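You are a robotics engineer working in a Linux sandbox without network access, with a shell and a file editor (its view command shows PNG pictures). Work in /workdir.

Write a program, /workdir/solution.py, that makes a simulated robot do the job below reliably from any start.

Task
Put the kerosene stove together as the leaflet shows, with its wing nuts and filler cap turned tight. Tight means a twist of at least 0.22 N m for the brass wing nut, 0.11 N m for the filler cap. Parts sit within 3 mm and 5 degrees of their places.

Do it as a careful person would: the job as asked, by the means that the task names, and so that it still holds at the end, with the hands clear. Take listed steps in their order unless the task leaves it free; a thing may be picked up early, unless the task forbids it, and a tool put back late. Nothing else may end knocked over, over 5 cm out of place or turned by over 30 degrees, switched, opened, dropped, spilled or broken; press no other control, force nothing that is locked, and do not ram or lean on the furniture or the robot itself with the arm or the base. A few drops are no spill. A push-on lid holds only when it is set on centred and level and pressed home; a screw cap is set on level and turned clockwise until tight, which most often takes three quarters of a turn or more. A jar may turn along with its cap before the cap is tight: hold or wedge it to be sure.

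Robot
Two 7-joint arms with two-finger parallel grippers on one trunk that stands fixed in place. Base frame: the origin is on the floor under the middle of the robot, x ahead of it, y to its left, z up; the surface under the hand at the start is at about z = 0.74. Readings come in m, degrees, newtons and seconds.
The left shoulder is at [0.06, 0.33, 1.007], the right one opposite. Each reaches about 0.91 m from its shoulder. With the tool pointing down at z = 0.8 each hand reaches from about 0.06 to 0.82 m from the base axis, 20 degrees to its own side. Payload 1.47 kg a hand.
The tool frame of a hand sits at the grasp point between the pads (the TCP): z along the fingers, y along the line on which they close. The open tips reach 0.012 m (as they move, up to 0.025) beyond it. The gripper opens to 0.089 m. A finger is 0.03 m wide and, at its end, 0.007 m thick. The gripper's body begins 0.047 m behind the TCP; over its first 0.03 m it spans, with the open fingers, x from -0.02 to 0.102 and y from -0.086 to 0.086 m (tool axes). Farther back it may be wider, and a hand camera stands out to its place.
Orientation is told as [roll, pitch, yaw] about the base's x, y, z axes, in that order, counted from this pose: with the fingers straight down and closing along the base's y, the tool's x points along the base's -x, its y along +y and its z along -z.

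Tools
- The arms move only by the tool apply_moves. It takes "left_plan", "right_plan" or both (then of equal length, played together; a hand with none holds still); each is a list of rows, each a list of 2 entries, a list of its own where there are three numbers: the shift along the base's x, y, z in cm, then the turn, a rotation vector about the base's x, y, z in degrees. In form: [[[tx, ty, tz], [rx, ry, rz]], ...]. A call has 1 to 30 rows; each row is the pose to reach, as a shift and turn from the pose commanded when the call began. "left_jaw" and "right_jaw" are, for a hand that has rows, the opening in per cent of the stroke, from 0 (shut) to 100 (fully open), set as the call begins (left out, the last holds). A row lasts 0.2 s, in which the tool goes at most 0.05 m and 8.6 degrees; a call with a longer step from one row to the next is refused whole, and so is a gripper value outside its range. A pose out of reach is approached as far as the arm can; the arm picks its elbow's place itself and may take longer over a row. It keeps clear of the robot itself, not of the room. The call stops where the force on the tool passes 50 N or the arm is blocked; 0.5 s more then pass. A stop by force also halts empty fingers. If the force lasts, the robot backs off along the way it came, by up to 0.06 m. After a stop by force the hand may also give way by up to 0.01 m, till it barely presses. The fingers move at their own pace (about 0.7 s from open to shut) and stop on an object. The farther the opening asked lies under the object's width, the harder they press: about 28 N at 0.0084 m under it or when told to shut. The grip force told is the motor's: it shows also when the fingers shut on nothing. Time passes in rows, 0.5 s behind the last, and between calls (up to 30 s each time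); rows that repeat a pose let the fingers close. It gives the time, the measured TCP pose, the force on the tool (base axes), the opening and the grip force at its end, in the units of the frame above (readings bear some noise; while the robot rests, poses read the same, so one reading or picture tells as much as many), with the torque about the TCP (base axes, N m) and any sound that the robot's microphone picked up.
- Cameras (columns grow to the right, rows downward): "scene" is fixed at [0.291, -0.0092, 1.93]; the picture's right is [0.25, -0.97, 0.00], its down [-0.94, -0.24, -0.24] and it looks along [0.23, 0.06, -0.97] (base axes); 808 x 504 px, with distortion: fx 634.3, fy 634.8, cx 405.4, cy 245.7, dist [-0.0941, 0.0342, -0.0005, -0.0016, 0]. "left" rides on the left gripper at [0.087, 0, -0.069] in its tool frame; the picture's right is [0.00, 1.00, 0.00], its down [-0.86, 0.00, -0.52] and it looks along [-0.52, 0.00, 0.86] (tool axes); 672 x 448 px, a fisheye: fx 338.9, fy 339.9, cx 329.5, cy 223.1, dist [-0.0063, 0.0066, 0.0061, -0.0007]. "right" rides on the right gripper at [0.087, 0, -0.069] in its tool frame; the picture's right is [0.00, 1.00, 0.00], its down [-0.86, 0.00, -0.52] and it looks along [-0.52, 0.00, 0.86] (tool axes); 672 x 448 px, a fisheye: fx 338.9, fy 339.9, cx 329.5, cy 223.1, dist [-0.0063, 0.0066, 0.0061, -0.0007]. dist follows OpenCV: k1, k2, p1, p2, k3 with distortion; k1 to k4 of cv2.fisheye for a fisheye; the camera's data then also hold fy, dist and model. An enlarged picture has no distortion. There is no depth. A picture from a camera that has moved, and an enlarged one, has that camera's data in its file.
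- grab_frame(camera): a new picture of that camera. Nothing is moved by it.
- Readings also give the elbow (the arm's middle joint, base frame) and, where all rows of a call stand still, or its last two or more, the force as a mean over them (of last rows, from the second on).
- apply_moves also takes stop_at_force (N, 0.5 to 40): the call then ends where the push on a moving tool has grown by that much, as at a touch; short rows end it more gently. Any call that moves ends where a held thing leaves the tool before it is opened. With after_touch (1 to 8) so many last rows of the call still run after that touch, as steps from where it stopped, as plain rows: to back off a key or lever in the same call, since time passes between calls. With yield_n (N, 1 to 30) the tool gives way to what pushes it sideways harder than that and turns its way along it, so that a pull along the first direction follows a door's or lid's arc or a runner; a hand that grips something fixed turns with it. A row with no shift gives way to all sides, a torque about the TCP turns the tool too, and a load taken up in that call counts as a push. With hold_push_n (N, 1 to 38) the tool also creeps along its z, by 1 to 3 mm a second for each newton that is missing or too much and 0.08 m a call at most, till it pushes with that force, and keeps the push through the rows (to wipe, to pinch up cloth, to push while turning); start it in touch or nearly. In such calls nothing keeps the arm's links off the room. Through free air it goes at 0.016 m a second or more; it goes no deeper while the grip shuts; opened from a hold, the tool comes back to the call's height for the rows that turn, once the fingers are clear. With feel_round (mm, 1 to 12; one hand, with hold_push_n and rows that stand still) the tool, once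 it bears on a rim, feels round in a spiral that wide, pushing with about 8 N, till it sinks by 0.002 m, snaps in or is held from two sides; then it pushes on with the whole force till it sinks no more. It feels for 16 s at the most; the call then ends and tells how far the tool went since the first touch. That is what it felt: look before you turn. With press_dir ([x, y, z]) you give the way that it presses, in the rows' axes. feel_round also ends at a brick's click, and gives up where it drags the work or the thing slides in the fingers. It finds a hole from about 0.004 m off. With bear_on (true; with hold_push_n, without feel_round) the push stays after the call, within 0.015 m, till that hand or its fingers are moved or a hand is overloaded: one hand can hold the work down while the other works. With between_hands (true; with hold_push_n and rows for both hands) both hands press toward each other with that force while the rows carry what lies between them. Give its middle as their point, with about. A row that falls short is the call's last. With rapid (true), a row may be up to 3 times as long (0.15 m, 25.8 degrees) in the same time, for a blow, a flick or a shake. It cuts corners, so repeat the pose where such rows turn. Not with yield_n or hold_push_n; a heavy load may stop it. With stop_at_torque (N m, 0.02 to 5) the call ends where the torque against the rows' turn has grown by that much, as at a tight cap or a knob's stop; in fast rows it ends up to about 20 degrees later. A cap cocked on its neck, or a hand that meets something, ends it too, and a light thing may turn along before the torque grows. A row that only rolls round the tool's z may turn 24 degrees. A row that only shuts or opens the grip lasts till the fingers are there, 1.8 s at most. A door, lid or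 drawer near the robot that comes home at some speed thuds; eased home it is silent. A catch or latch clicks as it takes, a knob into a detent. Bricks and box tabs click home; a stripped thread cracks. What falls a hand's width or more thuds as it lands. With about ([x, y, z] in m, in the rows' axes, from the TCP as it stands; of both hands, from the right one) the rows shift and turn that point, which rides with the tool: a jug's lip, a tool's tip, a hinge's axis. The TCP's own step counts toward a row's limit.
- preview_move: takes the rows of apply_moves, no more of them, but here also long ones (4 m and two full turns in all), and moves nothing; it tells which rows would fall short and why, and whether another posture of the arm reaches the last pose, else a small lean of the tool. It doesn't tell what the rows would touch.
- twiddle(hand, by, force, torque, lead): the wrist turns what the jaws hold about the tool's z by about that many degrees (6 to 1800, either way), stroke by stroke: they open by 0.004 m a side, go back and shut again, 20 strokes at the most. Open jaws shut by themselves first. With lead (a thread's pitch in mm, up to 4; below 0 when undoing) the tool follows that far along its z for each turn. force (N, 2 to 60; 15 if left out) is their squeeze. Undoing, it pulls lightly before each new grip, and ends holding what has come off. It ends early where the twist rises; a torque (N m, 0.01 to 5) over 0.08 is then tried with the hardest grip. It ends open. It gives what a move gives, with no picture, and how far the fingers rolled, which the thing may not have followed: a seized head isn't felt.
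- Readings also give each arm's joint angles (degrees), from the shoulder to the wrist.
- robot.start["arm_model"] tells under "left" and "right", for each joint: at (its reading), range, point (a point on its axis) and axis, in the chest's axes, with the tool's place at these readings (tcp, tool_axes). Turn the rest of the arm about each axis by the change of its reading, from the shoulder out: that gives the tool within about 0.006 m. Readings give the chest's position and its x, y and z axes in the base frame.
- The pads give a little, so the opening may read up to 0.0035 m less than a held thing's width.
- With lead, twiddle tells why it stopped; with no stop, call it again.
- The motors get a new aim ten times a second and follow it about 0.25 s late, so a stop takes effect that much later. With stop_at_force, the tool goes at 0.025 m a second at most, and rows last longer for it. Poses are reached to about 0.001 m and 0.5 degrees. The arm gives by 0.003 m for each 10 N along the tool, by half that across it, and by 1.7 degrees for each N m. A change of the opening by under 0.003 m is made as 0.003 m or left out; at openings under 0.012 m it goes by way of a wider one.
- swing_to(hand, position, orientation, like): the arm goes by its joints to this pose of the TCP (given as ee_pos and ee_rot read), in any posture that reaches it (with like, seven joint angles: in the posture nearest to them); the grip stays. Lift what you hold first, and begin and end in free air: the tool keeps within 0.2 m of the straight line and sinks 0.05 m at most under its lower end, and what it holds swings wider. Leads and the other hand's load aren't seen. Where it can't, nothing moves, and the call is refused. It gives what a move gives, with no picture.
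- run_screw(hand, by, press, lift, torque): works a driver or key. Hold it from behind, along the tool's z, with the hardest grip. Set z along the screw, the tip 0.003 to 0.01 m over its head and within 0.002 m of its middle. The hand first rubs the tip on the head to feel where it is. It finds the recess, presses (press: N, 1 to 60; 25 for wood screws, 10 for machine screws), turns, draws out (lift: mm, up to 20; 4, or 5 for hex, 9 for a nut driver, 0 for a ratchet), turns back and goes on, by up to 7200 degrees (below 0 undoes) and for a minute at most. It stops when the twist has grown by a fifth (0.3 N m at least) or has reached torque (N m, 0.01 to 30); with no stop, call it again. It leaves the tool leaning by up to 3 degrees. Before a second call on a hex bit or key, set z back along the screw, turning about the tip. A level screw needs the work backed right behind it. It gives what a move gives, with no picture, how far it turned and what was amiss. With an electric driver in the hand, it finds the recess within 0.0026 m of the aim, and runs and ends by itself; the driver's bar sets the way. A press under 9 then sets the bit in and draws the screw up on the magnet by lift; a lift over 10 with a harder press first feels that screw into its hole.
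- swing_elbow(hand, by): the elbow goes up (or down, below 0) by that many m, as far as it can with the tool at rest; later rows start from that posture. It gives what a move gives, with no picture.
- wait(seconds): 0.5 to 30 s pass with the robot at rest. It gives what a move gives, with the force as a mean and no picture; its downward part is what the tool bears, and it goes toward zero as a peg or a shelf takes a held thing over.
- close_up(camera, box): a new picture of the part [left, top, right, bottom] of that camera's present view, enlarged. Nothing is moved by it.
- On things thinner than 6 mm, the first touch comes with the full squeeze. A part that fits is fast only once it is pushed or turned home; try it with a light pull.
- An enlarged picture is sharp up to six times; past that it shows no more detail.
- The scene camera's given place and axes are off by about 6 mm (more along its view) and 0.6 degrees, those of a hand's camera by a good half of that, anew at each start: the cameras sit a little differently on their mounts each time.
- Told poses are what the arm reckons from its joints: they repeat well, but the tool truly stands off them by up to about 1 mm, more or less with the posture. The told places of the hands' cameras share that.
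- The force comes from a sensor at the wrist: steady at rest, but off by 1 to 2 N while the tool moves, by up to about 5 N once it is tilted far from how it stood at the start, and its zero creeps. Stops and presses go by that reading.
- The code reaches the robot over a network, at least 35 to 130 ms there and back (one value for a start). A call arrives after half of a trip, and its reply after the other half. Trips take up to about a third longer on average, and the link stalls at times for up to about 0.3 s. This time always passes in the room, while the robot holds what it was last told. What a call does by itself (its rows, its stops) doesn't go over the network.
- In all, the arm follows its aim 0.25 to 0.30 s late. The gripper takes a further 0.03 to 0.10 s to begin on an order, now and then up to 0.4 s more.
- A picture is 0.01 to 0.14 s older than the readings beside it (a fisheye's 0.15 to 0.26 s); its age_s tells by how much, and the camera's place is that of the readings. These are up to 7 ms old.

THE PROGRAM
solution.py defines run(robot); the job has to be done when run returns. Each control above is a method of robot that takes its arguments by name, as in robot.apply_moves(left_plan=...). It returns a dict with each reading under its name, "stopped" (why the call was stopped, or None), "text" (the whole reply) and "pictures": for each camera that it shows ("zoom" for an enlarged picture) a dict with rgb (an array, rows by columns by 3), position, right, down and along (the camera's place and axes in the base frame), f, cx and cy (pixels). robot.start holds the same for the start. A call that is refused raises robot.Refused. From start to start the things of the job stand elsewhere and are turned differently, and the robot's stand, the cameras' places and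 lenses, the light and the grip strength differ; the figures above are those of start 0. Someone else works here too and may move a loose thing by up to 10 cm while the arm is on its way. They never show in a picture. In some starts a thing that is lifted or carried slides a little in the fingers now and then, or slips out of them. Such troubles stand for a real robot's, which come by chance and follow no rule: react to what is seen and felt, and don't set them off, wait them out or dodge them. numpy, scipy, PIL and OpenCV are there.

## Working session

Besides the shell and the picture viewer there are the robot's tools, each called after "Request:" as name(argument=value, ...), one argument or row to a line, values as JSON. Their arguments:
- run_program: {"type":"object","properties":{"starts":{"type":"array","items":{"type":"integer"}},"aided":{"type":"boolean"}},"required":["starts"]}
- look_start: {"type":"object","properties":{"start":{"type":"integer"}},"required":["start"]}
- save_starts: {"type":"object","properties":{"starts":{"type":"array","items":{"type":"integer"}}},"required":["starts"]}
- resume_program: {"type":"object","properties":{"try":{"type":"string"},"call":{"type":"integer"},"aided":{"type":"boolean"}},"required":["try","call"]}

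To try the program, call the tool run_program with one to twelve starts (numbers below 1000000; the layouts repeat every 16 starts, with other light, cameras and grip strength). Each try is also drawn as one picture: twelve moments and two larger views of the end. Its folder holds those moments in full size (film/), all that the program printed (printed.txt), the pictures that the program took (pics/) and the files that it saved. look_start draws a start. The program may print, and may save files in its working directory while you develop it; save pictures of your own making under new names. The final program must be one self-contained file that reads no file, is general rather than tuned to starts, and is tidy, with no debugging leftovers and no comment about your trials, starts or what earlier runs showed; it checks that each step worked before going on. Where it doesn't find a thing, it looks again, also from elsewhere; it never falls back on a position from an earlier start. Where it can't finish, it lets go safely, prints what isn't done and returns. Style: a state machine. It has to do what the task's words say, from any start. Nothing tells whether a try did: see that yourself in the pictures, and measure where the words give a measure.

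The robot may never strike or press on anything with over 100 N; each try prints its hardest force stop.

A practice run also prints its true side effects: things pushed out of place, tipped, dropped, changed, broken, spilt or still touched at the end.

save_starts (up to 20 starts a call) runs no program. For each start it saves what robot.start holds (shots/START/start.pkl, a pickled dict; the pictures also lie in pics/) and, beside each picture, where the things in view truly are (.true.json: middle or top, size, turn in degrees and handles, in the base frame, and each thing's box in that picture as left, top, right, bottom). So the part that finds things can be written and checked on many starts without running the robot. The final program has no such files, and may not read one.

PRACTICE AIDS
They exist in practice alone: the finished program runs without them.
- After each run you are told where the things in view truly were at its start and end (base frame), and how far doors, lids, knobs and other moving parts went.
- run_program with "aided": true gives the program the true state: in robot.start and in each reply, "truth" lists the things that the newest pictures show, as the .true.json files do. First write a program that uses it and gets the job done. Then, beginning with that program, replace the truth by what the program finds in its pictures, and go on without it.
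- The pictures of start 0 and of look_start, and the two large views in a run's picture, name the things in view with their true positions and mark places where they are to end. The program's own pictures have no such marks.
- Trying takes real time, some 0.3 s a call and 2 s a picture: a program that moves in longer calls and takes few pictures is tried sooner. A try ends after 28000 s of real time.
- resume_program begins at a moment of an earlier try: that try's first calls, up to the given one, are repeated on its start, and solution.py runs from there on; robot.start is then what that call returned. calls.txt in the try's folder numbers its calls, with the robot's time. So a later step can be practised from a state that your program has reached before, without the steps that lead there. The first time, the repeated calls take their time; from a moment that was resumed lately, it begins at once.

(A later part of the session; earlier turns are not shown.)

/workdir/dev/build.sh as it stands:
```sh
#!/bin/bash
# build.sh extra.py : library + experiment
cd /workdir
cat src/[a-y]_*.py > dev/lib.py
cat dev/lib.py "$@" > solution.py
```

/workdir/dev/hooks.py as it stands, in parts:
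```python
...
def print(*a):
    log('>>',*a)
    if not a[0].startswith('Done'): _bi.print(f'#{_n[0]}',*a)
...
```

```bash
cd /workdir && md5sum solution.py && dev/build.sh && md5sum solution.py && ls runs | tail -3 && python3 - <<'E'
import json,glob,os
r='runs/067_start184'
calls=[l.split() for l in open(r+'/calls.txt')]
print(' | '.join(f"{c[0]} {c[1]} {c[3][:7]}" for c in calls[150:235]))
E
ls runs/067_start184/pics | sed -n 90,170p | grep png | tr '\n' ' '; grep -n "== " runs/068_start184/log.txt | grep -i -n "dipstick" | head
```

```text
6aaf33e7fe5edffaef6d0a9033dba7d4  solution.py
68c369c53abb6320d851f231a465d3e0  solution.py
067_start183
067_start184
068_start184
151 338.5 apply_m | 152 338.6 grab_fr | 153 338.8 close_u | 154 339.7 apply_m | 155 344.3 apply_m | 156 345.3 apply_m | 157 347.3 apply_m | 158 351.8 apply_m | 159 351.9 grab_fr | 160 353.4 apply_m | 161 353.5 close_u | 162 355.1 apply_m | 163 357.1 apply_m | 164 358.9 apply_m | 165 360.1 apply_m | 166 361.6 apply_m | 167 361.6 close_u | 168 373.9 apply_m | 169 374.0 grab_fr | 170 374.1 close_u | 171 375.3 apply_m | 172 379.9 apply_m | 173 381.4 apply_m | 174 382.4 apply_m | 175 384.0 apply_m | 176 395.7 apply_m | 177 395.8 grab_fr | 178 403.9 apply_m | 179 404.0 grab_fr | 180 404.1 close_u | 181 405.2 apply_m | 182 409.8 apply_m | 183 411.6 apply_m | 184 413.6 apply_m | 185 416.9 apply_m | 186 416.9 grab_fr | 187 417.1 close_u | 188 421.2 apply_m | 189 423.2 apply_m | 190 424.3 apply_m | 191 425.3 apply_m | 192 427.0 apply_m | 193 434.1 apply_m | 194 434.9 apply_m | 195 436.8 swing_t | 196 442.2 apply_m | 197 442.3 grab_fr | 198 442.6 close_u | 199 443.8 apply_m | 200 448.4 apply_m | 201 449.4 apply_m | 202 451.5 apply_m | 203 458.2 apply_m | 204 459.2 apply_m | 205 459.3 grab_fr | 206 461.1 apply_m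 | 207 461.2 close_u | 208 462.5 apply_m | 209 464.5 apply_m | 210 465.9 apply_m | 211 467.0 apply_m | 212 468.4 apply_m | 213 468.4 close_u | 214 475.7 apply_m | 215 478.6 apply_m | 216 478.6 grab_fr | 217 478.8 close_u | 218 479.8 apply_m | 219 484.4 apply_m | 220 485.6 apply_m | 221 487.6 apply_m | 222 489.8 apply_m | 223 489.9 grab_fr | 224 491.6 apply_m | 225 491.7 close_u | 226 493.5 apply_m | 227 495.5 apply_m | 228 496.6 apply_m | 229 497.6 apply_m | 230 498.9 apply_m | 231 498.9 close_u | 232 505.7 apply_m | 233 507.3 apply_m | 234 507.4 close_u | 235 510.3 apply_m
149_zoom.png 155_zoom.png 160_left.png 161_zoom.png 167_left.png 169_zoom.png 176_zoom.png 178_left.png 179_zoom.png 186_left.png 188_zoom.png 194_zoom.png 197_left.png 198_zoom.png 206_left.png 208_left.png 209_zoom.png 216_left.png 217_zoom.png 228_right.png 229_zoom.png 236_right.png 238_zoom.png 245_zoom.png 248_right.png 249_zoom.png 255_right.png 258_zoom.png 264_zoom.png 267_zoom.png 269_zoom.png 327_right.png 328_zoom.png 334_right.png 336_zoom.png 342_zoom.png 344_right.png 345_zoom.png 352_right.png 354_zoom.png 360_zoom.png 45:254:== plan dipstick real 393
46:256:== fetch dipstick real 401
47:260:== pick dipstick real 412
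48:265:== aim dipstick real 419
49:271:== insert dipstick real 424
50:275:== release dipstick real 432
51:278:== plan dipstick real 434
52:280:== fetch dipstick real 435
53:290:== pick dipstick real 449
54:295:== aim dipstick real 457
```

```bash
cd /workdir && awk '/== plan dipstick/{f=1} /== plan cap/{f=0} f' runs/068_start184/log.txt | cut -c1-170 | head -50; grep -n "didn't close" src/*.py
```

```text
== plan dipstick real 393
  errand dipstick left RELAY [325.9,203.9,743.2 | 0.0,83.5,-60.0] 11.5 -0,-0,120 -> -0,-0,30 cpu 8
== fetch dipstick real 401
#170 t396 l20 jaw=75.7 P332.4,453.0,859.1 R0.0,-0.1,119.9 F0.1,0.3,0.3 T-0.06,0.02,0.00 w66.7/0  | q -40,-25,17,160,10,45,-92
  fit review dipstick M(0.88,75) d-0.3,-0.3,-0.0 r-0.0,0.0,-1.2 s-0.3
  find_near fetch dipstick M(1.00,76) d-0.6,-0.8,0.0 r-0.0,0.0,0.4 s-0.3
== pick dipstick real 412
#173 t397 l1 force=4 P332.6,452.9,859.2 R0.0,-0.1,119.9 F0.0,0.2,0.6 T-0.04,0.01,0.00 w66.7/0  | q -40,-25,17,160,10,45,-92
#174 t402 l20 force=4 P332.1,452.4,763.6 R0.0,0.0,119.9 F-0.1,0.3,0.8 T-0.05,-0.01,0.00 w66.7/0  | q -42,-5,19,164,4,21,-88
#175 t403 l1 jaw=0 P332.1,452.4,763.8 R0.0,0.0,120.3 F-0.3,0.3,0.9 T-0.07,-0.03,-0.01 w51.3/28  | q -42,-5,19,164,4,21,-87
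#176 t405 l7  P331.9,452.3,859.5 R0.0,0.0,120.3 F0.0,0.4,0.3 T-0.08,0.00,-0.01 w51.3/28  | q -41,-26,18,160,11,45,-92
== aim dipstick real 419
#177 t409 l13  P337.7,181.5,858.2 R-0.1,-0.1,30.2 F0.1,0.3,0.4 T-0.05,0.01,-0.01 w51.3/27  | q -2,-24,31,156,17,45,-135
  fit review rack M(0.60,124) d-1.3,-1.9,-0.0 r-0.0,0.0,0.0 s-0.5
  fit review cap M(0.85,82) d-0.4,-0.4,-0.0 r-0.0,-0.0,0.0 s-0.7
  fit review nut M(0.86,132) d-0.6,-1.2,-0.0 r-0.0,-0.0,0.2 s-1.5
  find_held look_at_load dipstick M(1.00,78) d-0.4,-0.6,-0.6 r-1.1,-0.0,-0.2 s-0.4
== insert dipstick real 424
#180 t413 l17 force=4 P337.2,181.9,777.5 R-0.9,-0.2,30.2 F0.0,0.4,0.1 T-0.06,-0.01,0.00 w51.3/28  | q -5,-7,35,161,10,24,-129
#181 t415 l7 force=4 P337.2,181.6,765.6 R-0.9,-0.2,30.2 F0.0,0.3,0.6 T-0.05,0.00,0.00 w51.3/28  | q -6,-3,36,162,6,20,-126
#182 t416 l2 force=4 P337.8,181.9,763.5 R-0.9,-0.3,30.2 F-0.2,0.3,0.4 T-0.04,-0.02,-0.01 w51.3/28 the force on the tool chan | q -7,-3,36,161,5,20,-126
== release dipstick real 432
#183 t418 l1 jaw=66.8 P337.7,182.0,763.5 R-0.9,-0.3,30.2 F-0.1,0.0,0.5 T-0.01,0.00,0.00 w60.0/0  | q -7,-3,36,162,5,20,-126
#184 t419 l4  P337.4,181.9,823.5 R-1.2,0.1,29.7 F0.0,0.1,0.2 T-0.02,0.00,-0.01 w60.0/0  | q -1,-18,31,160,17,36,-135
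== plan dipstick real 434
  errand dipstick right seat 9.9 0,25,-60 -> 0,-58,121 cpu 1
== fetch dipstick real 435
#185 t426 l30  P347.0,446.1,1160.2 R-0.1,0.2,-158.3 F0.3,0.0,0.6 T-0.02,0.02,-0.01 w60.0/0  | q -54,-32,21,112,11,98,-13
#186 t427 l1  P347.1,446.5,1160.0 R0.0,0.2,-158.3 F0.0,0.3,0.5 T-0.04,0.00,-0.01 w60.0/0  | q -54,-32,21,112,11,98,-14
#187 t429 rswing_to  P590.7,-330.1,1159.4 R-0.1,0.0,179.8 F0.5,0.4,0.1 T-0.07,0.06,0.02 w88.8/0  | q -1,15,1,66,-0,99,0
#188 t435 r24 jaw=31.5 P348.0,165.3,864.5 R0.0,25.0,-60.0 F0.7,0.4,-0.1 T-0.03,0.08,0.05 w27.6/0  | q 24,24,32,113,17,38,-80
  fit review rack M(0.79,164) d-0.5,-0.2,-0.0 r0.0,-0.0,0.2 s-0.3
  fit review cap M(0.75,6) d-0.6,-0.6,-0.0 r-0.0,0.0,0.0 s-0.0
  fit review dipstick M(0.81,63) d-0.6,0.4,-0.0 r0.0,0.0,-0.8 s-0.6
  fit review nut M(0.94,163) d-0.7,-0.1,-0.0 r-0.0,-0.0,-0.3 s-1.6
  find_near fetch dipstick M(0.91,74) d0.6,-0.4,0.0 r-0.0,0.0,-1.1 s-2.2
== pick dipstick real 449
#191 t436 r1 force=4 P347.5,164.8,865.1 R0.0,25.0,-61.0 F0.5,0.4,-0.3 T-0.02,0.06,0.04 w27.6/0  | q 24,23,32,113,18,37,-79
#192 t441 r20 force=4 P347.9,163.9,769.9 R0.0,25.0,-61.0 F0.5,0.2,0.1 T-0.02,0.03,0.03 w27.6/0  | q 28,35,29,115,17,26,-83
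#193 t442 r1 jaw=0 P348.1,164.1,770.1 R0.0,25.0,-61.0 F0.7,0.0,0.3 T0.03,0.05,0.02 w14.5/28  | q 28,35,29,115,17,26,-83
#194 t444 r7  P348.2,164.5,865.6 R0.0,25.0,-61.0 F0.5,0.2,-0.6 T0.01,0.06,0.03 w14.5/28  | q 25,23,31,113,18,38,-80
== aim dipstick real 457
#195 t451 r30  P562.8,-85.3,1058.3 R0.0,-58.2,121.5 F0.4,0.1,-0.7 T0.08,0.01,0.01 w14.5/28  | q 2,31,4,74,50,102,63
#196 t452 r2  P564.2,-85.4,1023.4 R-0.1,-58.6,120.9 F0.4,0.2,-0.4 T0.04,0.00,0.02 w14.5/28  | q 2,32,4,78,50,99,60
  fit look_at_stove tank M(0.70,717) d0.4,-0.7,-0.0 r-0.0,-0.0,0.2 s-0.1
#198 t454 r5  P564.3,-85.5,891.9 R-0.1,-58.5,121.0 F0.5,-0.1,-0.5 T0.09,0.03,0.02 w14.5/28  | q 3,40,4,85,49,88,49
  find_held look_at_load dipstick M(0.81,58) d1.4,-0.3,0.1 r0.4,0.6,-0.7 s0.2
  find_exactly look_at_guide tank M(0.92,298) d-0.0,-0.1,0.1 r0.0,0.0,-0.0 s0.0
== insert dipstick real 470
#200 t456 r3 force=4 P564.8,-85.7,878.8 R1.3,-59.1,119.8 F0.6,0.2,-0.3 T0.04,0.01,0.05 w14.5/28  | q 3,42,4,85,49,88,48
src/g_task.py:312:            raise Trouble(f"the fingers didn't close on the {thing.kind} as they should")
```

```bash
cd /workdir && sed -n 255,330p src/g_task.py && cat > solution.py <<'E'
import cv2
def run(robot):
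    print(robot.start['stopped'])
    print(robot.start['text'][:900])
    r = robot.grab_frame(camera='left')
    cv2.imwrite('after_close.png', r['pictures']['left']['rgb'][..., ::-1])
E
```

```text
    def lose(self, thing):
        """Notes that a thing has to be looked for; the tank is kept in mind for all that sits on it."""
        self.lost = thing
        if thing is not self.bench.tank:
            self.bench.forget(thing)

    # Moving parts

    def plan(self):
        self.rounds += 1
        if not self.seats or self.setbacks >= PATIENCE or self.rounds > 5 * PATIENCE:
            return State.FINISH
        if not self.placed and not self.bench.loose(self.seats[0].kind):
            print(f"Looking again for the {self.seats[0].kind}.")
            self.setbacks += 1
            return State.SEEK
        first = self.planner.fetch_tank_near()
        if self.placed and not first:
            return State.TIGHTEN
        if self.seats[0].kind == "pan ring" and self.inspections_left and not first:
            return State.INSPECT
        self.errand = first or self.planner.next_errand(self.seats[0])
        if self.errand.seat is not ON_THE_TABLE:
            self.errand.goal = inverse(self.bench.tank.pose) @ self.errand.goal
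        self.misses = 0
        return State.FETCH

    @property
    def target(self):
        """Where the errand's part is to go; a seat goes along with the tank."""
        return self.errand.goal if self.errand.seat is ON_THE_TABLE else self.bench.tank.pose @ self.errand.goal

    def fetch(self):
        """Takes the hand over the part and looks where it really is."""
        thing, arm, grip = self.errand.thing, self.errand.arm, self.errand.grip
        self.bench.travel(arm, shifted(thing.pose @ grip.pose, z=grip.lift), grip.opening)
        if self.review(arm.look(), thing.position):
            return State.PLAN
        pose, match = find_near(thing, [arm.look(thing.skin)], self.bench.others(thing))
        if match.share < SEEN:
            self.lose(thing)
            raise Trouble(f"the {thing.kind} isn't where it was")
        shift, turn = step_between(thing.pose, pose)
        self.bench.put(thing, pose)
        return State.PICK if length(shift) < 6 * MM and length(turn) < 12 else State.PLAN

    def pick(self):
        thing, arm, grip = self.errand.thing, self.errand.arm, self.errand.grip
        goal = thing.pose @ grip.pose
        before = goal @ frame((0, 0, -grip.thrust))
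        arm.line_up(shifted(before, z=grip.lift))
        arm.touch(before, shifted(goal, z=-grip.sink))
        if arm.aim[2, 3] > goal[2, 3] + 2.5 * MM:
            self.planner.blocked[arm].append(goal)
            raise Trouble(f"the hand met something on its way down to the {thing.kind}")
        arm.set_jaws(0)
        if abs(arm.opening - grip.width) > min(LOOSE, grip.tolerance * (1 + self.setbacks)):
            raise Trouble(f"the fingers didn't close on the {thing.kind} as they should")
        held = inverse(arm.pose) @ thing.pose
        held[1, 3] = inverse(grip.pose)[1, 3]
        arm.load = Load(thing, held, grip, held)
        if grip.draws:
            return State.SLIDE
        stopped = arm.follow([shifted(arm.aim, z=grip.lift * share) for share in (0.05, 0.15, 0.3, 0.5, 0.75, 1, 1)])
        if not arm.holding:
            arm.load = None
            self.lose(thing)
        if stopped or not arm.load:
            raise Trouble(f"the {thing.kind} didn't come up with the hand")
        self.bench.holders.pop(thing, None)
        return State.AIM

    def slide(self):
        """Draws a thing along the table, and looks how it has swung about the fingers."""
        thing, arm = self.errand.thing, self.errand.arm
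        load, arm.load = arm.load, None
```

Request:
resume_program(
  try="067_start184",
  call=173,
)

```text
start 184: the program ran to its end; ended at 381 s after 1 calls; force stops 1, the hardest at 50 N; side effects: stove block is still touched; stove gauge is still touched; picture: runs/069_start184/film.png
truly, at the start (base frame, m): stove tank middle [0.505, 0.015, 0.845], turned -89.0 degrees; stove wick middle [0.376, 0.421, 0.778], turned -81.0 degrees; stove wick middle [0.381, 0.39, 0.778], turned -81.0 degrees; stove wick middle [0.385, 0.358, 0.778], turned -81.0 degrees; stove wick middle [0.39, 0.327, 0.778], turned -81.0 degrees; stove wick middle [0.395, 0.295, 0.778], turned -81.0 degrees; stove wick middle [0.4, 0.263, 0.778], turned -81.0 degrees; fuel dipstick middle [0.332, 0.453, 0.746], turned 117.0 degrees; narrow flame sleeve middle [0.397, -0.494, 0.774], turned -129.0 degrees; flame spreader middle [0.617, -0.436, 0.754], turned -27.0 degrees; wide flame sleeve middle [0.408, -0.353, 0.779], turned -80.0 degrees; stove chimney middle [0.386, -0.186, 0.782], turned -89.0 degrees; stove top plate middle [0.617, 0.37, 0.746], turned -119.0 degrees; pan ring middle [0.594, -0.24, 0.76], turned -98.0 degrees; brass wing nut middle [0.342, -0.086, 0.749], turned -64.0 degrees; brass wing nut middle [0.314, 0.25, 0.749], turned 94.0 degrees
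truly, at the end (base frame, m): stove tank middle [0.505, 0.015, 0.845], turned -89.0 degrees; stove wick middle [0.506, -0.02, 0.83], turned 90.0 degrees; stove wick middle [0.535, -0.002, 0.83], turned 151.0 degrees; stove wick middle [0.534, 0.032, 0.83], turned 30.0 degrees; stove wick middle [0.505, 0.049, 0.83], turned 75.0 degrees; stove wick middle [0.476, 0.031, 0.83], turned 151.0 degrees; stove wick middle [0.476, -0.003, 0.83], turned 16.0 degrees; fuel dipstick middle [0.323, 0.447, 0.746], turned 117.0 degrees; narrow flame sleeve middle [0.397, -0.494, 0.774], turned -129.0 degrees; flame spreader middle [0.617, -0.436, 0.754], turned -27.0 degrees; wide flame sleeve middle [0.408, -0.353, 0.779], turned -80.0 degrees; stove chimney middle [0.386, -0.186, 0.782], turned -89.0 degrees; stove top plate middle [0.617, 0.37, 0.746], turned -119.0 degrees; pan ring middle [0.594, -0.24, 0.76], turned -98.0 degrees; brass wing nut middle [0.342, -0.086, 0.749], turned -64.0 degrees; brass wing nut middle [0.314, 0.25, 0.749], turned 94.0 degrees
stopped in row 1 (left hand): the force on the tool passed its limit at 50 N (the readings are from after the stop); the commanded pose is now the measured one
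time: 381.4
left_ee_pos: [0.3347, 0.4598, 0.7743]
left_ee_rot: [0.2, -9.9, -62.1]
left_ft_force: [1.2, 1.4, 5.0]
left_mean force: [-0.76, 0.62, 7.49]
left_wrist_torque: [-0.07, 0.05, -0.01]
left_width: 0.0173
left_grip_force: 28.2
left_joint angles: [-30.1, -5.8, 2.1, 161.9, 24.0, 25.6, 68.0]
left_elbow: [0.0799, 0.3401, 1.3041]
right_ee_pos: [0.3471, -0.4459, 1.16]
right_ee_rot: [-0.1, 0.0, 158.2]
right_ft_force: [0.6, 0.3, -0.3]
right_mean force: [0.56, 0.3, -0.15]
right_wrist_torque: [-0.06, 0.08, 0.01]
right_width: 0.0888
right_grip_force: 0.0
right_joint angles: [3.4, -31.0, -16.4, 112.0, -8.4, 97.8, 9.8]
right_elbow: [-0.0471, -0.3511, 1.2839]
left joints allow a turn about the tool's z of: [250.0, -110.0]
chest position: [-0.0002, -0.0003, 1.0071]
chest axes: [[1.0, 0.0, 0.0], [0.0, 1.0, 0.0001], [0.0, -0.0001, 1.0]]
stops so far: 1, the hardest at 50 N
stopped in row 1 (left hand
```

```bash
cd /workdir && dev/build.sh && md5sum solution.py && ls runs | tail -2
```

```text
68c369c53abb6320d851f231a465d3e0  solution.py
068_start184
069_start184
```

View /workdir/runs/069_start184/after_close.png

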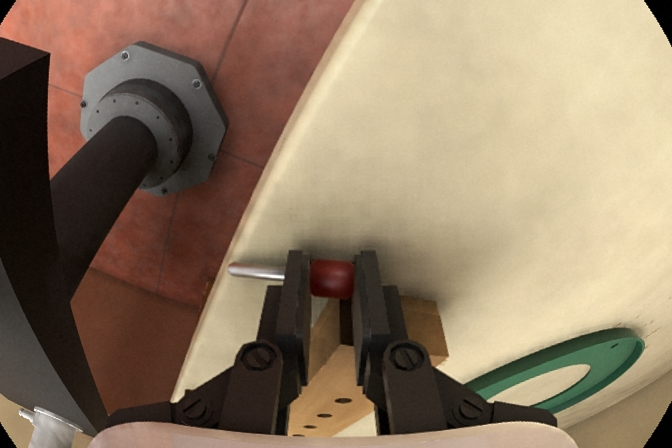

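```bash
cd /workdir && ls src && grep -n -i "dipstick" src/*.py | cut -c1-190
```

```text
a_geometry.py
b_parts.py
c_vision.py
d_arm.py
e_bench.py
f_planner.py
g_task.py
src/b_parts.py:45:    "dipstick": Shape(
src/b_parts.py:205:    "dipstick": [lying("dipstick", 83.5, 42.25, 6.7, 15)],
src/b_parts.py:228:LIES["dipstick"][0].grips += pinches((-11, 0, 7.5), 6.3, 15, 27, (0,), inverse(resting("dipstick", 83.5)), cost=2)
src/b_parts.py:319:    Seat("dipstick", GAUGE_TUBE, 60, 45, 24, 14, drop=3),
src/c_vision.py:256:    "dipstick": [Looks(8, (), "red", (0, 7), apart=2.5, slant=83.5)],
src/g_task.py:9:         "rack": 1, "cap": 1, "dipstick": 1, "nut": 3, "wick": 6}
```

```bash
cd /workdir && f=$(grep -l "class Grip" src/*.py) && echo $f && awk '/^class Grip/{f=1} f{print NR": "$0; n++} n>175{exit}' $f
```

```text
src/b_parts.py
109: class Grip:
110:     """A way to hold a part: the tool's pose in the part's frame and the part's width there, give or take tolerance.
111: 
112:     The hand comes down from lift above, with the jaws at opening, goes the last bit, thrust, along its fingers,
113:     and feels up to sink farther for the table. It carries the part at a share of its usual pace, or draws it along
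114:     the table, and opens by play to let go.
115:     """
116:     pose: np.ndarray
117:     width: float
118:     opening: float
119:     cost: float = 0.0
120:     lift: float = 0.095
121:     thrust: float = 0.0
122:     sink: float = 0.0
123:     tolerance: float = LOOSE
124:     pace: float = 1.0
125:     draws: bool = False
126:     play: float = 8 * MM
127: 
128:     @property
129:     def release(self):
130:         return max(self.width + self.play, 13 * MM)
131: 
132:     def turned(self, yaw):
133:         return replace(self, pose=frame(yaw=yaw) @ self.pose)
134: 
135: 
136: def pinches(point, depth, width, opening, pitches=(0, 10, -10, 20, -20, 30, -30), base=np.eye(4), cost=0.0, **manner):
137:     """Grips on a point, closing along y, with the lowest corner of the fingertips depth under it (all in mm)."""
138:     grips = []
139:     for pitch, yaw in itertools.product(pitches, (0, 180)):
140:         cos, sin = polar(1, abs(pitch))
141:         inward = min(15, depth / max(2 * sin, 1e-9))
142:         upward = (depth - inward * sin) / cos
143:         pad = np.array([np.sign(pitch) * (inward - 15), 0, fingertip(width * MM) / MM - upward])
144:         pose = base @ tool_pose(np.array(point) * MM, 0, pitch, yaw) @ frame(-pad * MM)
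145:         grips.append(Grip(pose, width * MM, opening * MM, cost + abs(pitch) / 7, **manner))
146:     return grips
147: 
148: 
149: def resting(kind, slant):
150:     """The pose of a part that touches the table, relative to its spot, when its top leans by slant toward x."""
151:     pose = frame(pitch=slant) @ frame(yaw=90 * (kind == "nut" and slant > 0)) @ frame(-SHAPES[kind].heart)
152:     return shifted(pose, z=-carry(pose, SHAPES[kind].skin)[:, 2].min())
153: 
154: 
155: ANY_TURN, HALF_TURN = range(0, 360, 15), range(0, 180, 15)
156: 
157: 
158: @dataclass
159: class Lie:
160:     """A way for a part to rest, and the grips for it, each also after the turns about the part's axis.
161: 
162:     A fallen part is righted: let go on the table at that slant, it tips on to its foot, or to its side first.
163:     Where the fingers reach under the part, they have to let go at drop (in mm) over its seat.
164:     """
165:     slant: float
166:     grips: list = ()
167:     turns: range = (0,)
168:     righted: float = None
169:     drop: float = None
170:     on_table: bool = True
171: 
172: 
173: def by_ends(kind, slant, level, depth, cost=0):
174:     """Grips on both ends of a lying part, at a level over the table; they serve to move it, not to right it."""
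175:     pose = resting(kind, slant)
176:     xs = carry(pose, SHAPES[kind].skin)[:, 0]
177:     middle, width = frame(((xs.min() + xs.max()) / 2, 0, 0), yaw=90), np.ptp(xs) / MM
178:     return pinches((0, 0, level), depth, width, min(width + 16, 89), base=inverse(pose) @ middle, cost=cost)
179: 
180: 
181: def lying(kind, slant, heights, depth, width, **manner):
182:     """The lie of a small part on its side, to be pinched at the first of the heights on its axis, or in need at any."""
183:     pose = resting(kind, slant)
184:     points = carry(pose, np.outer(heights, (0, 0, MM))) / MM
185:     level = points[0, 2]
186:     grips = pinches(points[0], depth, width, width + 13, (35, 45, 25, 55, 0, 15, -15, -30, -45), inverse(pose),
187:                     sink=2 * MM * (level - depth < 1))
188:     depth = min(depth, level - 1.5)
189:     for point in points:
190:         grips += pinches(point, depth, width, width + 8, (0, 15, -15, 30, -30), inverse(pose), cost=7)
191:     return Lie(slant, grips + by_ends(kind, slant, level, depth, cost=8), **manner)
192: 
193: 
194: def toppled(kind, grips):
195:     """The lie of a sleeve on its side, to be righted by the grips at its rim."""
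196:     return Lie(90, grips + by_ends(kind, 90, 2 * SHAPES[kind].radius / MM - 6, 10), (0, 180), righted=10)
197: 
198: 
199: STEEP = (-40, -30, -50, 40, 30, 50)
200: LIES = {
201:     "tank": [Lie(0)],
202:     "rack": [Lie(0)],
203:     "wick": [Lie(0, pinches((0, 0, 56), 10, 8, 22, (0, 10, -10, 20, -20)), HALF_TURN),
204:              lying("wick", 90, (52, 30, 4), 3.4, 8, drop=26)],
205:     "dipstick": [lying("dipstick", 83.5, 42.25, 6.7, 15)],
206:     "cap": [Lie(0, pinches((0, 0, 11), 7, 30.4, 44, (0,))
207:                 + pinches((0, 0, 11), 9, 30.4, 44, (20, -20, 40, -40), cost=3), HALF_TURN),
208:             lying("cap", 90, 8.5, 9, 30.4, righted=20),
209:             lying("cap", 180, 8.5, 7, 30.4, righted=100, turns=ANY_TURN)],
210:     "narrow sleeve": [Lie(0, pinches((0, 0, 58), 12, 52, 70), HALF_TURN),
211:                       toppled("narrow sleeve", pinches((0, 0, 52), 18, 52, 70, STEEP))],
212:     "spreader": [Lie(0, pinches((0, 0, 22), 9, 15, 34), HALF_TURN),
213:                  lying("spreader", 137, 7.5, 10, 56, righted=50)],
214:     "wide sleeve": [Lie(0, pinches((0, 43.2, 73), 5, 5.7, 22), ANY_TURN),
215:                     toppled("wide sleeve", pinches((0, 43.8, 74), 7, 4.5, 20, STEEP, thrust=0.03))],
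216:     "chimney": [Lie(0, pinches((0, 57.5, 79), 5, 5, 22), ANY_TURN),
217:                 toppled("chimney", pinches((0, 58, 80), 8, 4.5, 20, STEEP, thrust=0.03))],
218:     "plate": [Lie(0, pinches((0, 0, 1), 1, 57.65, 65, (0,), frame((0, -90 * MM, 0.7 * MM), roll=-1.2), sink=5 * MM,
219:                              tolerance=0.25 * MM, pace=0.5), range(0, 360, 20)),
220:               Lie(7.7, pinches((0, 0, 1), 1, 58.6, 80, (0,), frame((0, -93.5 * MM, -4.5 * MM), roll=-17), pace=0.7,
221:                                play=14 * MM), range(0, 360, 20), drop=9.5, on_table=False)],
222:     "nut": [Lie(0, pinches((0, 0, 5), 3, 14.5, 26) + pinches((0, 0, 13), 8, 34, 44, base=frame(yaw=90), cost=1.5)
223:                 + pinches((0, 0, 14), 3, 3.8, 13, (0,), cost=6)),
224:             lying("nut", 94, 13, 5.8, 34, righted=20), lying("nut", 120, 13, 3.4, 34, righted=33)],
225:     "pan ring": [Lie(0, pinches((53, 0, 36), 9, 6, 22, (0,))
226:                      + pinches((53, 0, 36), 11, 6, 22, (10, -10, 20, -20), cost=3), BARS)],
227: }
228: LIES["dipstick"][0].grips += pinches((-11, 0, 7.5), 6.3, 15, 27, (0,), inverse(resting("dipstick", 83.5)), cost=2)
229: RACK_GRIPS = [grip for x in (0, -32, 32) for grip in pinches((x, 0, 24), 12, 50, 64, cost=abs(x) / 32, draws=True)]
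230: RIM_GRIPS = [grip for roll, aside in itertools.product((0, -12), (0, 15, -15, 30, -30))
231:              for rim in [frame(yaw=aside - 90) @ frame((0, 119 * MM, 8 * MM), roll)]
232:              for grip in pinches((0, 0, 0), 4, 5, 18, (0,), rim, abs(aside) / 8 + abs(roll) / 2, draws=True)]
233: HANDLES = {NECK: (70, 6, 21, (0, 15, -15)), GAUGE_TUBE: (76, 10, 13, (0, 15, -15)),
234:            **{spot: (130, 20, 14, (50, -45)) for spot in POSTS}}
235: 
236: 
237: def lie_of(thing):
238:     aloft = thing.position[2] > TABLE + 0.05
239:     return min(LIES[thing.kind], key=lambda lie: abs(lie.slant - lean(thing.pose)) + 10 * (aloft and lie.on_table))
240: 
241: 
242: def perched(thing):
243:     """Whether a thing rests on another or leans on one."""
244:     return thing.skin[:, 2].min() > TABLE + 1.5 * MM or abs(lie_of(thing).slant - lean(thing.pose)) > 3
245: 
246: 
247: def laid_down(thing):
248:     """The pose, relative to its spot, in which a thing comes to rest when it is let go on the table."""
249:     slants = [lie.slant for lie in LIES[thing.kind] if lie.on_table]
250:     return resting(thing.kind, min(slants, key=lambda slant: abs(slant - lean(thing.pose))))
251: 
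252: 
253: def propped(pose, side, slope):
254:     """The plate's pose with its edge raised on one side, given as a bearing in its own frame."""
255:     pivot = frame(yaw=side) @ frame((-SHAPES["plate"].radius, 0, 0))
256:     return pose @ pivot @ frame(pitch=-slope) @ inverse(pivot)
257: 
258: 
259: @functools.cache
260: def handle_grips(spot):
261:     """The grips on one of the tank's upright stubs that the hand can come down to without meeting the tank."""
262:     height, depth, width, pitches = HANDLES[spot]
263:     tank, ways = Thing("tank", SHAPES["tank"], np.eye(4)), frame(np.outer(span(0, 0.13, 0.015), (0, 0, 1)))
264:     return [grip for base in frame(np.r_[spot, 0] * MM, yaw=np.arange(0, 180, 20))
265:             for grip in pinches((0, 0, height), depth, width, width + 20, pitches, base, lift=0.13, draws=True)
266:             if tank.distance(carry(ways @ grip.pose, hand_shape(grip.opening).skin)).min() > MM]
267: 
268: 
269: @dataclass
270: class Thread:
271:     """How a part is screwed down, with lengths in mm.
272: 
273:     When set on, it stands slack above its home. The fingertips work at tips above its foot, and the jaws change
274:     between shut and wide. A winged part is driven by its wings, which lie loosely between the jaws.
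275:     """
276:     pitch: float
277:     slack: float
278:     tips: float
279:     shut: float
280:     wide: float
281:     torque: float
282:     winged: bool
283: 
284: 
```

```bash
cd /workdir && sed -n 40,52p src/b_parts.py && grep -n "def " src/f_planner.py && awk '/def (clear|fits|free|room|clearance|can_grip|usable)/{f=1;n=0} f{print FILENAME":"FNR": "$0; n++} n>24{f=0}' src/f_planner.py src/e_bench.py; grep -n -A22 "def set_jaws" src/d_arm.py; grep -n -A22 "^def hand_shape" src/*.py | cut -c1-170; grep -n -A4 "^def fingertip" src/*.py
```

```text
        [Box((-120, 120), (-25, 25), (0, 32))],
        [polyline((-120, -25, z), (120, -25, z), (120, 25, z), (-120, 25, z), (-120, -25, z)) for z in (0, 32)],
        period=180),
    "wick": Shape([Tube(3.9, 0, 2, 58.5), Tube(3, 0, 0, 60)], [circle(4, 51.3)],
                  lathe((0, 0), (3, 0), (4, 2.2), (4, 51.3)) + lathe((3.85, 51.3), (3.85, 59.15), (0, 60))),
    "dipstick": Shape(
        [Tube(3, 0, 2.7, 33.5), Tube(1.5, 0, 0, 2.7), Tube(7.4, 0, 36.5, 48.2), Tube(5, 0, 33.5, 51)], [circle(5, 51)],
        lathe((0, 0), (1.5, 0), (3, 2.7), (3, 33.5)) + lathe((0, 33.5), (5.5, 33.5), (7.5, 36.5), (7.5, 48.2), (5, 51)),
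        step=4 * MM, heart=42.25 * MM),
    "cap": Shape(
        [Tube(15.4, 11.5, 0, 16.5), Tube(14.7, 0, 14, 17)], [circle(11.5, 0), circle(15.45, 0), circle(14.75, 17)],
        lathe((15.45, 0), (15.45, 16.3), (14.75, 17))),
    "narrow sleeve": sleeve(26, 68),
10:def drawn(start, goal):
20:def movable(things):
38:    def __init__(self, bench):
44:    def effort(self, arm, poses, opening, lift, obstacles, steepest=STEEPEST):
57:    def effort_in_sight(self, arm, poses, opening, lift, obstacles):
65:    def doubt(self, thing, arm, holds):
75:    def errand(self, thing, goals=(), seat=ON_THE_TABLE, obstacles=None, grips=None):
106:    def has_paths(self, errand, obstacles):
118:    def onward(self, thing, seat, obstacles=None):
130:    def next_errand(self, seat):
144:    def spots(self, thing, kept_free=()):
163:    def relay(self, thing, seat=None, kept_free=(), helps=bool):
181:    def clear_away(self, blockers, outline):
188:    def fetch_tank_near(self):
197:        def farthest(shift):
226:    def clear_under_plate(self, seat):
238:    def in_the_way(self, thing, goal):
245:    def prop(self, plate, seat):
270:    def uncover(self, part):
276:        def easier(*obstacles):
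289:    def nudge(self, rack, part, helps):
307:    def set_down(self, arm):
317:    def turning_room(self, thing, point, thread):
src/f_planner.py:181:     def clear_away(self, blockers, outline):
src/f_planner.py:182:         """An errand toward having the blockers out of the outline, or None."""
src/f_planner.py:183:         if not movable(blockers):
src/f_planner.py:184:             return None
src/f_planner.py:185:         first = next(filter(self.errand, blockers), None)
src/f_planner.py:186:         return self.relay(first, kept_free=[outline]) if first else self.uncover(blockers[0])
src/f_planner.py:187: 
src/f_planner.py:188:     def fetch_tank_near(self):
src/f_planner.py:189:         """An errand toward having all three posts within reach of an upright hand, or None.
src/f_planner.py:190: 
src/f_planner.py:191:         The tank is drawn by its foremost stub, and may swing round behind it.
src/f_planner.py:192:         """
src/f_planner.py:193:         tank = self.bench.tank
src/f_planner.py:194:         middle = tank.position[:2]
src/f_planner.py:195:         posts, stubs = (np.array(list(spots)) @ tank.pose[:2, :2].T * MM for spots in (POSTS, HANDLES))
src/f_planner.py:196: 
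src/f_planner.py:197:         def farthest(shift):
src/f_planner.py:198:             return np.min([length(middle + posts + shift - arm.shoulder[:2]) for arm in self.arms], 0).max()
src/f_planner.py:199: 
src/f_planner.py:200:         if farthest(0) < POST_REACH + (12 if self.bench.contents(tank) else 4) * MM:
src/f_planner.py:201:             return None
src/f_planner.py:202:         outlines = {thing: footprint(thing) for thing in self.bench.others(tank, *self.bench.holders)}
src/f_planner.py:203:         base, options = footprint(tank), []
src/f_planner.py:204:         for shift in np.array(list(itertools.product(span(-0.2, 0.04, 0.01), span(-0.16, 0.16, 0.01)))):
src/f_planner.py:205:             if 0 < POST_REACH - farthest(shift) < 0.03 and outside(self.bench.outline, middle + shift) < -0.035:
src/f_planner.py:226:     def clear_under_plate(self, seat):
src/f_planner.py:227:         """An errand that moves a nut or the pan ring from where the seated plate would bar the way to it, or None."""
src/f_planner.py:228:         plate = Thing("plate", SHAPES["plate"], self.bench.tank.pose @ seat.pose())
src/f_planner.py:229:         for part in self.bench.loose("nut") + self.bench.loose("pan ring"):
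src/f_planner.py:230:             now = self.errand(part)
src/f_planner.py:231:             then = self.errand(part, obstacles=[plate, *self.bench.others(part, *self.bench.all("plate"))])
src/f_planner.py:232:             if now and (not then or then.effort > now.effort + 1):
src/f_planner.py:233:                 errand = self.relay(part)
src/f_planner.py:234:                 if errand:
src/f_planner.py:235:                     return errand
src/f_planner.py:236:         return None
src/f_planner.py:237: 
src/f_planner.py:238:     def in_the_way(self, thing, goal):
src/f_planner.py:239:         """What the thing would meet when drawn to the goal; it may come to lie on the rack."""
src/f_planner.py:240:         skins = carry(drawn(thing.pose, goal)[::-3], thing.shape.skin)
src/f_planner.py:241:         margins = {other: -4 * MM if other.kind == "rack" else other.distance(thing.skin, 7 * MM).min() - MM
src/f_planner.py:242:                    for other in self.bench.others(thing, *self.bench.holders)}
src/f_planner.py:243:         return [other for other, margin in margins.items() if other.distance(skins, 0.01).min() < margin]
src/f_planner.py:244: 
src/f_planner.py:245:     def prop(self, plate, seat):
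src/f_planner.py:246:         """An errand toward having the plate's edge up on the rack, so that a finger gets under it; or None.
src/f_planner.py:247: 
src/f_planner.py:248:         Lying flat, the plate is held by the very fingertips alone, which is only tried once this way has failed.
src/f_planner.py:249:         """
src/f_planner.py:250:         failed = sum(errand.thing is plate for errand in self.failures) % 5 >= 3
src/e_bench.py:72:     def clearance(self, arm, poses, opening, obstacles, load=None):
src/e_bench.py:73:         """How near forearm, hand and load come to anything at each pose; only the fingertips may near the table."""
src/e_bench.py:74:         skin = hand_shape(opening).skin
src/e_bench.py:75:         body = np.flatnonzero(skin[:, 2] < -0.015)
src/e_bench.py:76:         if load:
src/e_bench.py:77:             shape = load.thing.shape
src/e_bench.py:78:             skin = np.vstack([skin, carry(load.pose, shape.skin[::max(1, len(shape.skin) // 600)])])
src/e_bench.py:79:         points = carry(poses, skin)
src/e_bench.py:80:         x, y, z = np.moveaxis(points, -1, 0).copy()
src/e_bench.py:81:         nearest = np.maximum(np.interp(y, self.across, self.back) - x, z - HEADROOM).clip(max=ROOMY)
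src/e_bench.py:82:         nearest = np.minimum(nearest, np.minimum(y - self.sides[0], self.sides[1] - y)) - (z < TABLE - 2 * MM)
src/e_bench.py:83:         for thing in obstacles:
src/e_bench.py:84:             low, high = thing.extent(ROOMY)
src/e_bench.py:85:             near = (z < high[2]) & (y > low[1]) & (y < high[1]) & (x > low[0]) & (x < high[0])
src/e_bench.py:86:             if near.any():
src/e_bench.py:87:                 nearest[near] = np.minimum(nearest[near], thing.distance(points[near], ROOMY))
src/e_bench.py:88:         nearest[:, body] -= 2.5 * MM * (nearest[:, body] < ROOMY)
src/e_bench.py:89:         nearest[:, body] = np.minimum(nearest[:, body], z[:, body] - TABLE - 8 * MM)
src/e_bench.py:90:         balls = arm.forearm(poses)
src/e_bench.py:91:         gaps = [thing.distance(balls, ARM_RADIUS + ROOMY) - ARM_RADIUS
src/e_bench.py:92:                 for thing in obstacles if thing.extent(ARM_RADIUS + ROOMY)[1][2] > balls[..., 2].min()]
src/e_bench.py:93:         return np.hstack([nearest, *gaps]).min(-1)
src/e_bench.py:94: 
src/e_bench.py:95:     def obstacles(self, arm):
src/e_bench.py:96:         return self.others(arm.load and arm.load.thing) + [other.hand() for other in self.arms if other is not arm]
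191:    def set_jaws(self, opening):
192-        self.follow(self.aim, opening)
193-
194-    def line_up(self, pose):
195-        if self.touch(pose):
196-            raise Trouble(f"the {self.side} hand was stopped while lining up")
197-
198-    def roll(self, pose, angle, pace, **options):
199-        """Takes up the pose, then turns the wrist clockwise by the angle, at most by pace in a row."""
200-        poses = pose @ frame(yaw=span(0, angle, pace))
201-        return self.follow([*straight(self.aim, pose), *poses[1:], poses[-1]], **options)
202-
203-    def rise(self, height):
204-        """Goes straight up, by as much of the height as is within reach."""
205-        poses = straight(self.aim, shifted(self.aim, z=height), 0.02)
206-        poses = poses[:max(1, int(np.argmin(np.r_[self.room(poses), -np.inf] > min(0, self.room(self.aim) - 1))))]
207-        return self.follow([*poses, poses[-1]])
208-
209-    def swing(self, pose):
210-        """Goes by the joints to a pose in free air, into the posture with the elbow up."""
211-        reply = self.link.call("swing_to", hand=self.side, position=pose[:3, 3].tolist(),
212-                               orientation=tool_angles(pose).tolist(), like=self.joints(pose)[0].tolist())
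213-        self.aim = self.pose if reply["stopped"] else pose
src/b_parts.py:80:def hand_shape(opening):
src/b_parts.py-81-    """The hand with its camera, in the tool frame."""
src/b_parts.py-82-    return hand_with_gap(round(2 * opening / MM) / 2)
src/b_parts.py-83-
src/b_parts.py-84-
src/b_parts.py-85-@functools.cache
src/b_parts.py-86-def hand_with_gap(gap):
src/b_parts.py-87-    half, tip = gap / 2, fingertip(gap * MM) / MM
src/b_parts.py-88-    fingers = [box for side in (-1, 1) for box in (
src/b_parts.py-89-        Box((-15, 15), (side * half, side * (half + 7)), (tip - 42, tip)),
src/b_parts.py-90-        Box((-11, 11), (side * (half + 7), side * (half + 13.5)), (tip - 42, tip - 9)),
src/b_parts.py-91-        Box((-15, 15), (side * (half - 10), side * (half + 19)), (tip - 58, tip - 38)),
src/b_parts.py-92-        Box((-8, 8), (side * half, side * min(half + 50, 87)), (-95, tip - 52)))]
src/b_parts.py-93-    body = [Box((-28, 32), (-51, 51), (-150, -45)), Box((-58, -28), (-20, 20), (-120, -80)),
src/b_parts.py-94-            Box((92, 112), (-18, 18), (-102, -62)), Box((70, 92), (-18, 18), (-102, -74)),
src/b_parts.py-95-            Box((30, 80), (-5, 5), (-135, -100)), Tube(48, 0, -290, -150)]
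src/b_parts.py-96-    shape = Shape(fingers + body, step=22 * MM)
src/b_parts.py-97-    front = np.vstack([box.skin(9 * MM) for box in fingers[2::4] + fingers[3::4] + body[:4]])
src/b_parts.py-98-    skin = np.vstack([shape.skin[shape.skin[:, 2] < -0.1], front[front[:, 2] > -0.1]]
src/b_parts.py-99-                     + [box.skin(6 * MM) for box in fingers[0::4] + fingers[1::4]])
src/b_parts.py-100-    shape.skin = skin[np.min([solid.distance(skin) for solid in shape.solids], 0) > -MM]
src/b_parts.py-101-    shape.solids = fingers + body[:1]
src/b_parts.py-102-    return shape
src/b_parts.py:75:def fingertip(opening):
src/b_parts.py-76-    """How far the fingertips reach beyond the TCP; the fingers swing on links."""
src/b_parts.py-77-    return math.sqrt(0.055 ** 2 - (0.035465 - (0.089 - opening) / 2) ** 2) - 0.030039
src/b_parts.py-78-
src/b_parts.py-79-
```

```bash
cd /workdir && grep -h -A6 "== pick dipstick" runs/*/log.txt | grep "jaw=0 " | awk '{for(i=1;i<=NF;i++){if($i~/^P/)p=$i;if($i~/^R/)r=$i;if($i~/^w/)w=$i;if($i~/^F/)f=$i}; split(p,a,","); split(substr(w,2),ww,"/"); if (ww[1]>16||ww[1]<13) print a[3],r,f,w}' | sort | head -50; echo; grep -l "passed its\|the force on the tool pass" runs/*/log.txt | tail -20
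```

```text
763.6 R-0.1,0.1,120.2 F-0.1,-0.4,0.3 w51.2/21
763.8 R0.0,0.0,120.3 F-0.3,0.3,0.9 w51.3/28
764.3 R-0.1,-0.1,120.1 F-0.2,-0.1,0.0 w51.2/23
768.7 R0.0,-29.8,-83.3 F-0.2,0.1,-0.9 w51.2/28
770.1 R0.7,-29.8,142.9 F0.9,0.2,0.4 w0.0/23
772.1 R-0.2,20.1,96.4 F-6.3,0.4,19.4 w31.5/20
772.1 R-0.7,20.0,85.0 F-8.7,3.1,16.9 w30.0/20
772.5 R0.2,-29.8,-82.6 F-6.2,2.3,13.1 w21.6/18
773.7 R0.1,0.2,86.1 F-0.5,-0.8,0.3 w50.1/28
773.8 R-0.1,-0.1,97.9 F-0.2,-0.2,0.4 w50.0/28
773.8 R0.0,0.3,-82.0 F0.1,0.0,0.4 w49.9/28
773.8 R0.1,-0.1,98.5 F-0.2,-0.8,0.0 w49.9/28
773.9 R-0.1,0.0,91.5 F-0.7,0.5,0.8 w50.1/28
773.9 R0.0,0.1,86.4 F-0.7,-0.3,-0.2 w50.1/28
774.0 R0.0,0.0,85.5 F-0.8,-0.5,0.5 w50.0/28
774.0 R0.0,0.0,86.2 F0.2,0.0,-0.1 w50.1/23
774.1 R0.2,-0.2,-82.0 F-1.3,0.2,0.4 w50.0/28
774.2 R-0.1,0.1,-94.6 F-0.9,-0.2,0.1 w49.9/28
774.2 R0.1,0.2,85.4 F-0.7,0.0,0.0 w49.9/28
774.2 R0.1,0.2,86.5 F-0.2,-0.5,0.6 w50.2/20
774.3 R0.1,-0.2,91.7 F-0.8,0.1,0.4 w49.9/28
774.3 R0.1,0.0,85.8 F-0.2,-0.4,0.7 w50.1/28
774.5 R0.1,-0.2,-81.8 F-0.2,-0.2,1.1 w50.0/24
774.9 R-0.1,-0.1,86.1 F1.0,-1.1,-0.2 w50.1/28
775.1 R0.1,-0.3,98.7 F-0.7,-0.8,-0.2 w49.9/27

runs/031_start44/log.txt
runs/047_start89/log.txt
runs/047_start94/log.txt
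runs/054_start139/log.txt
```

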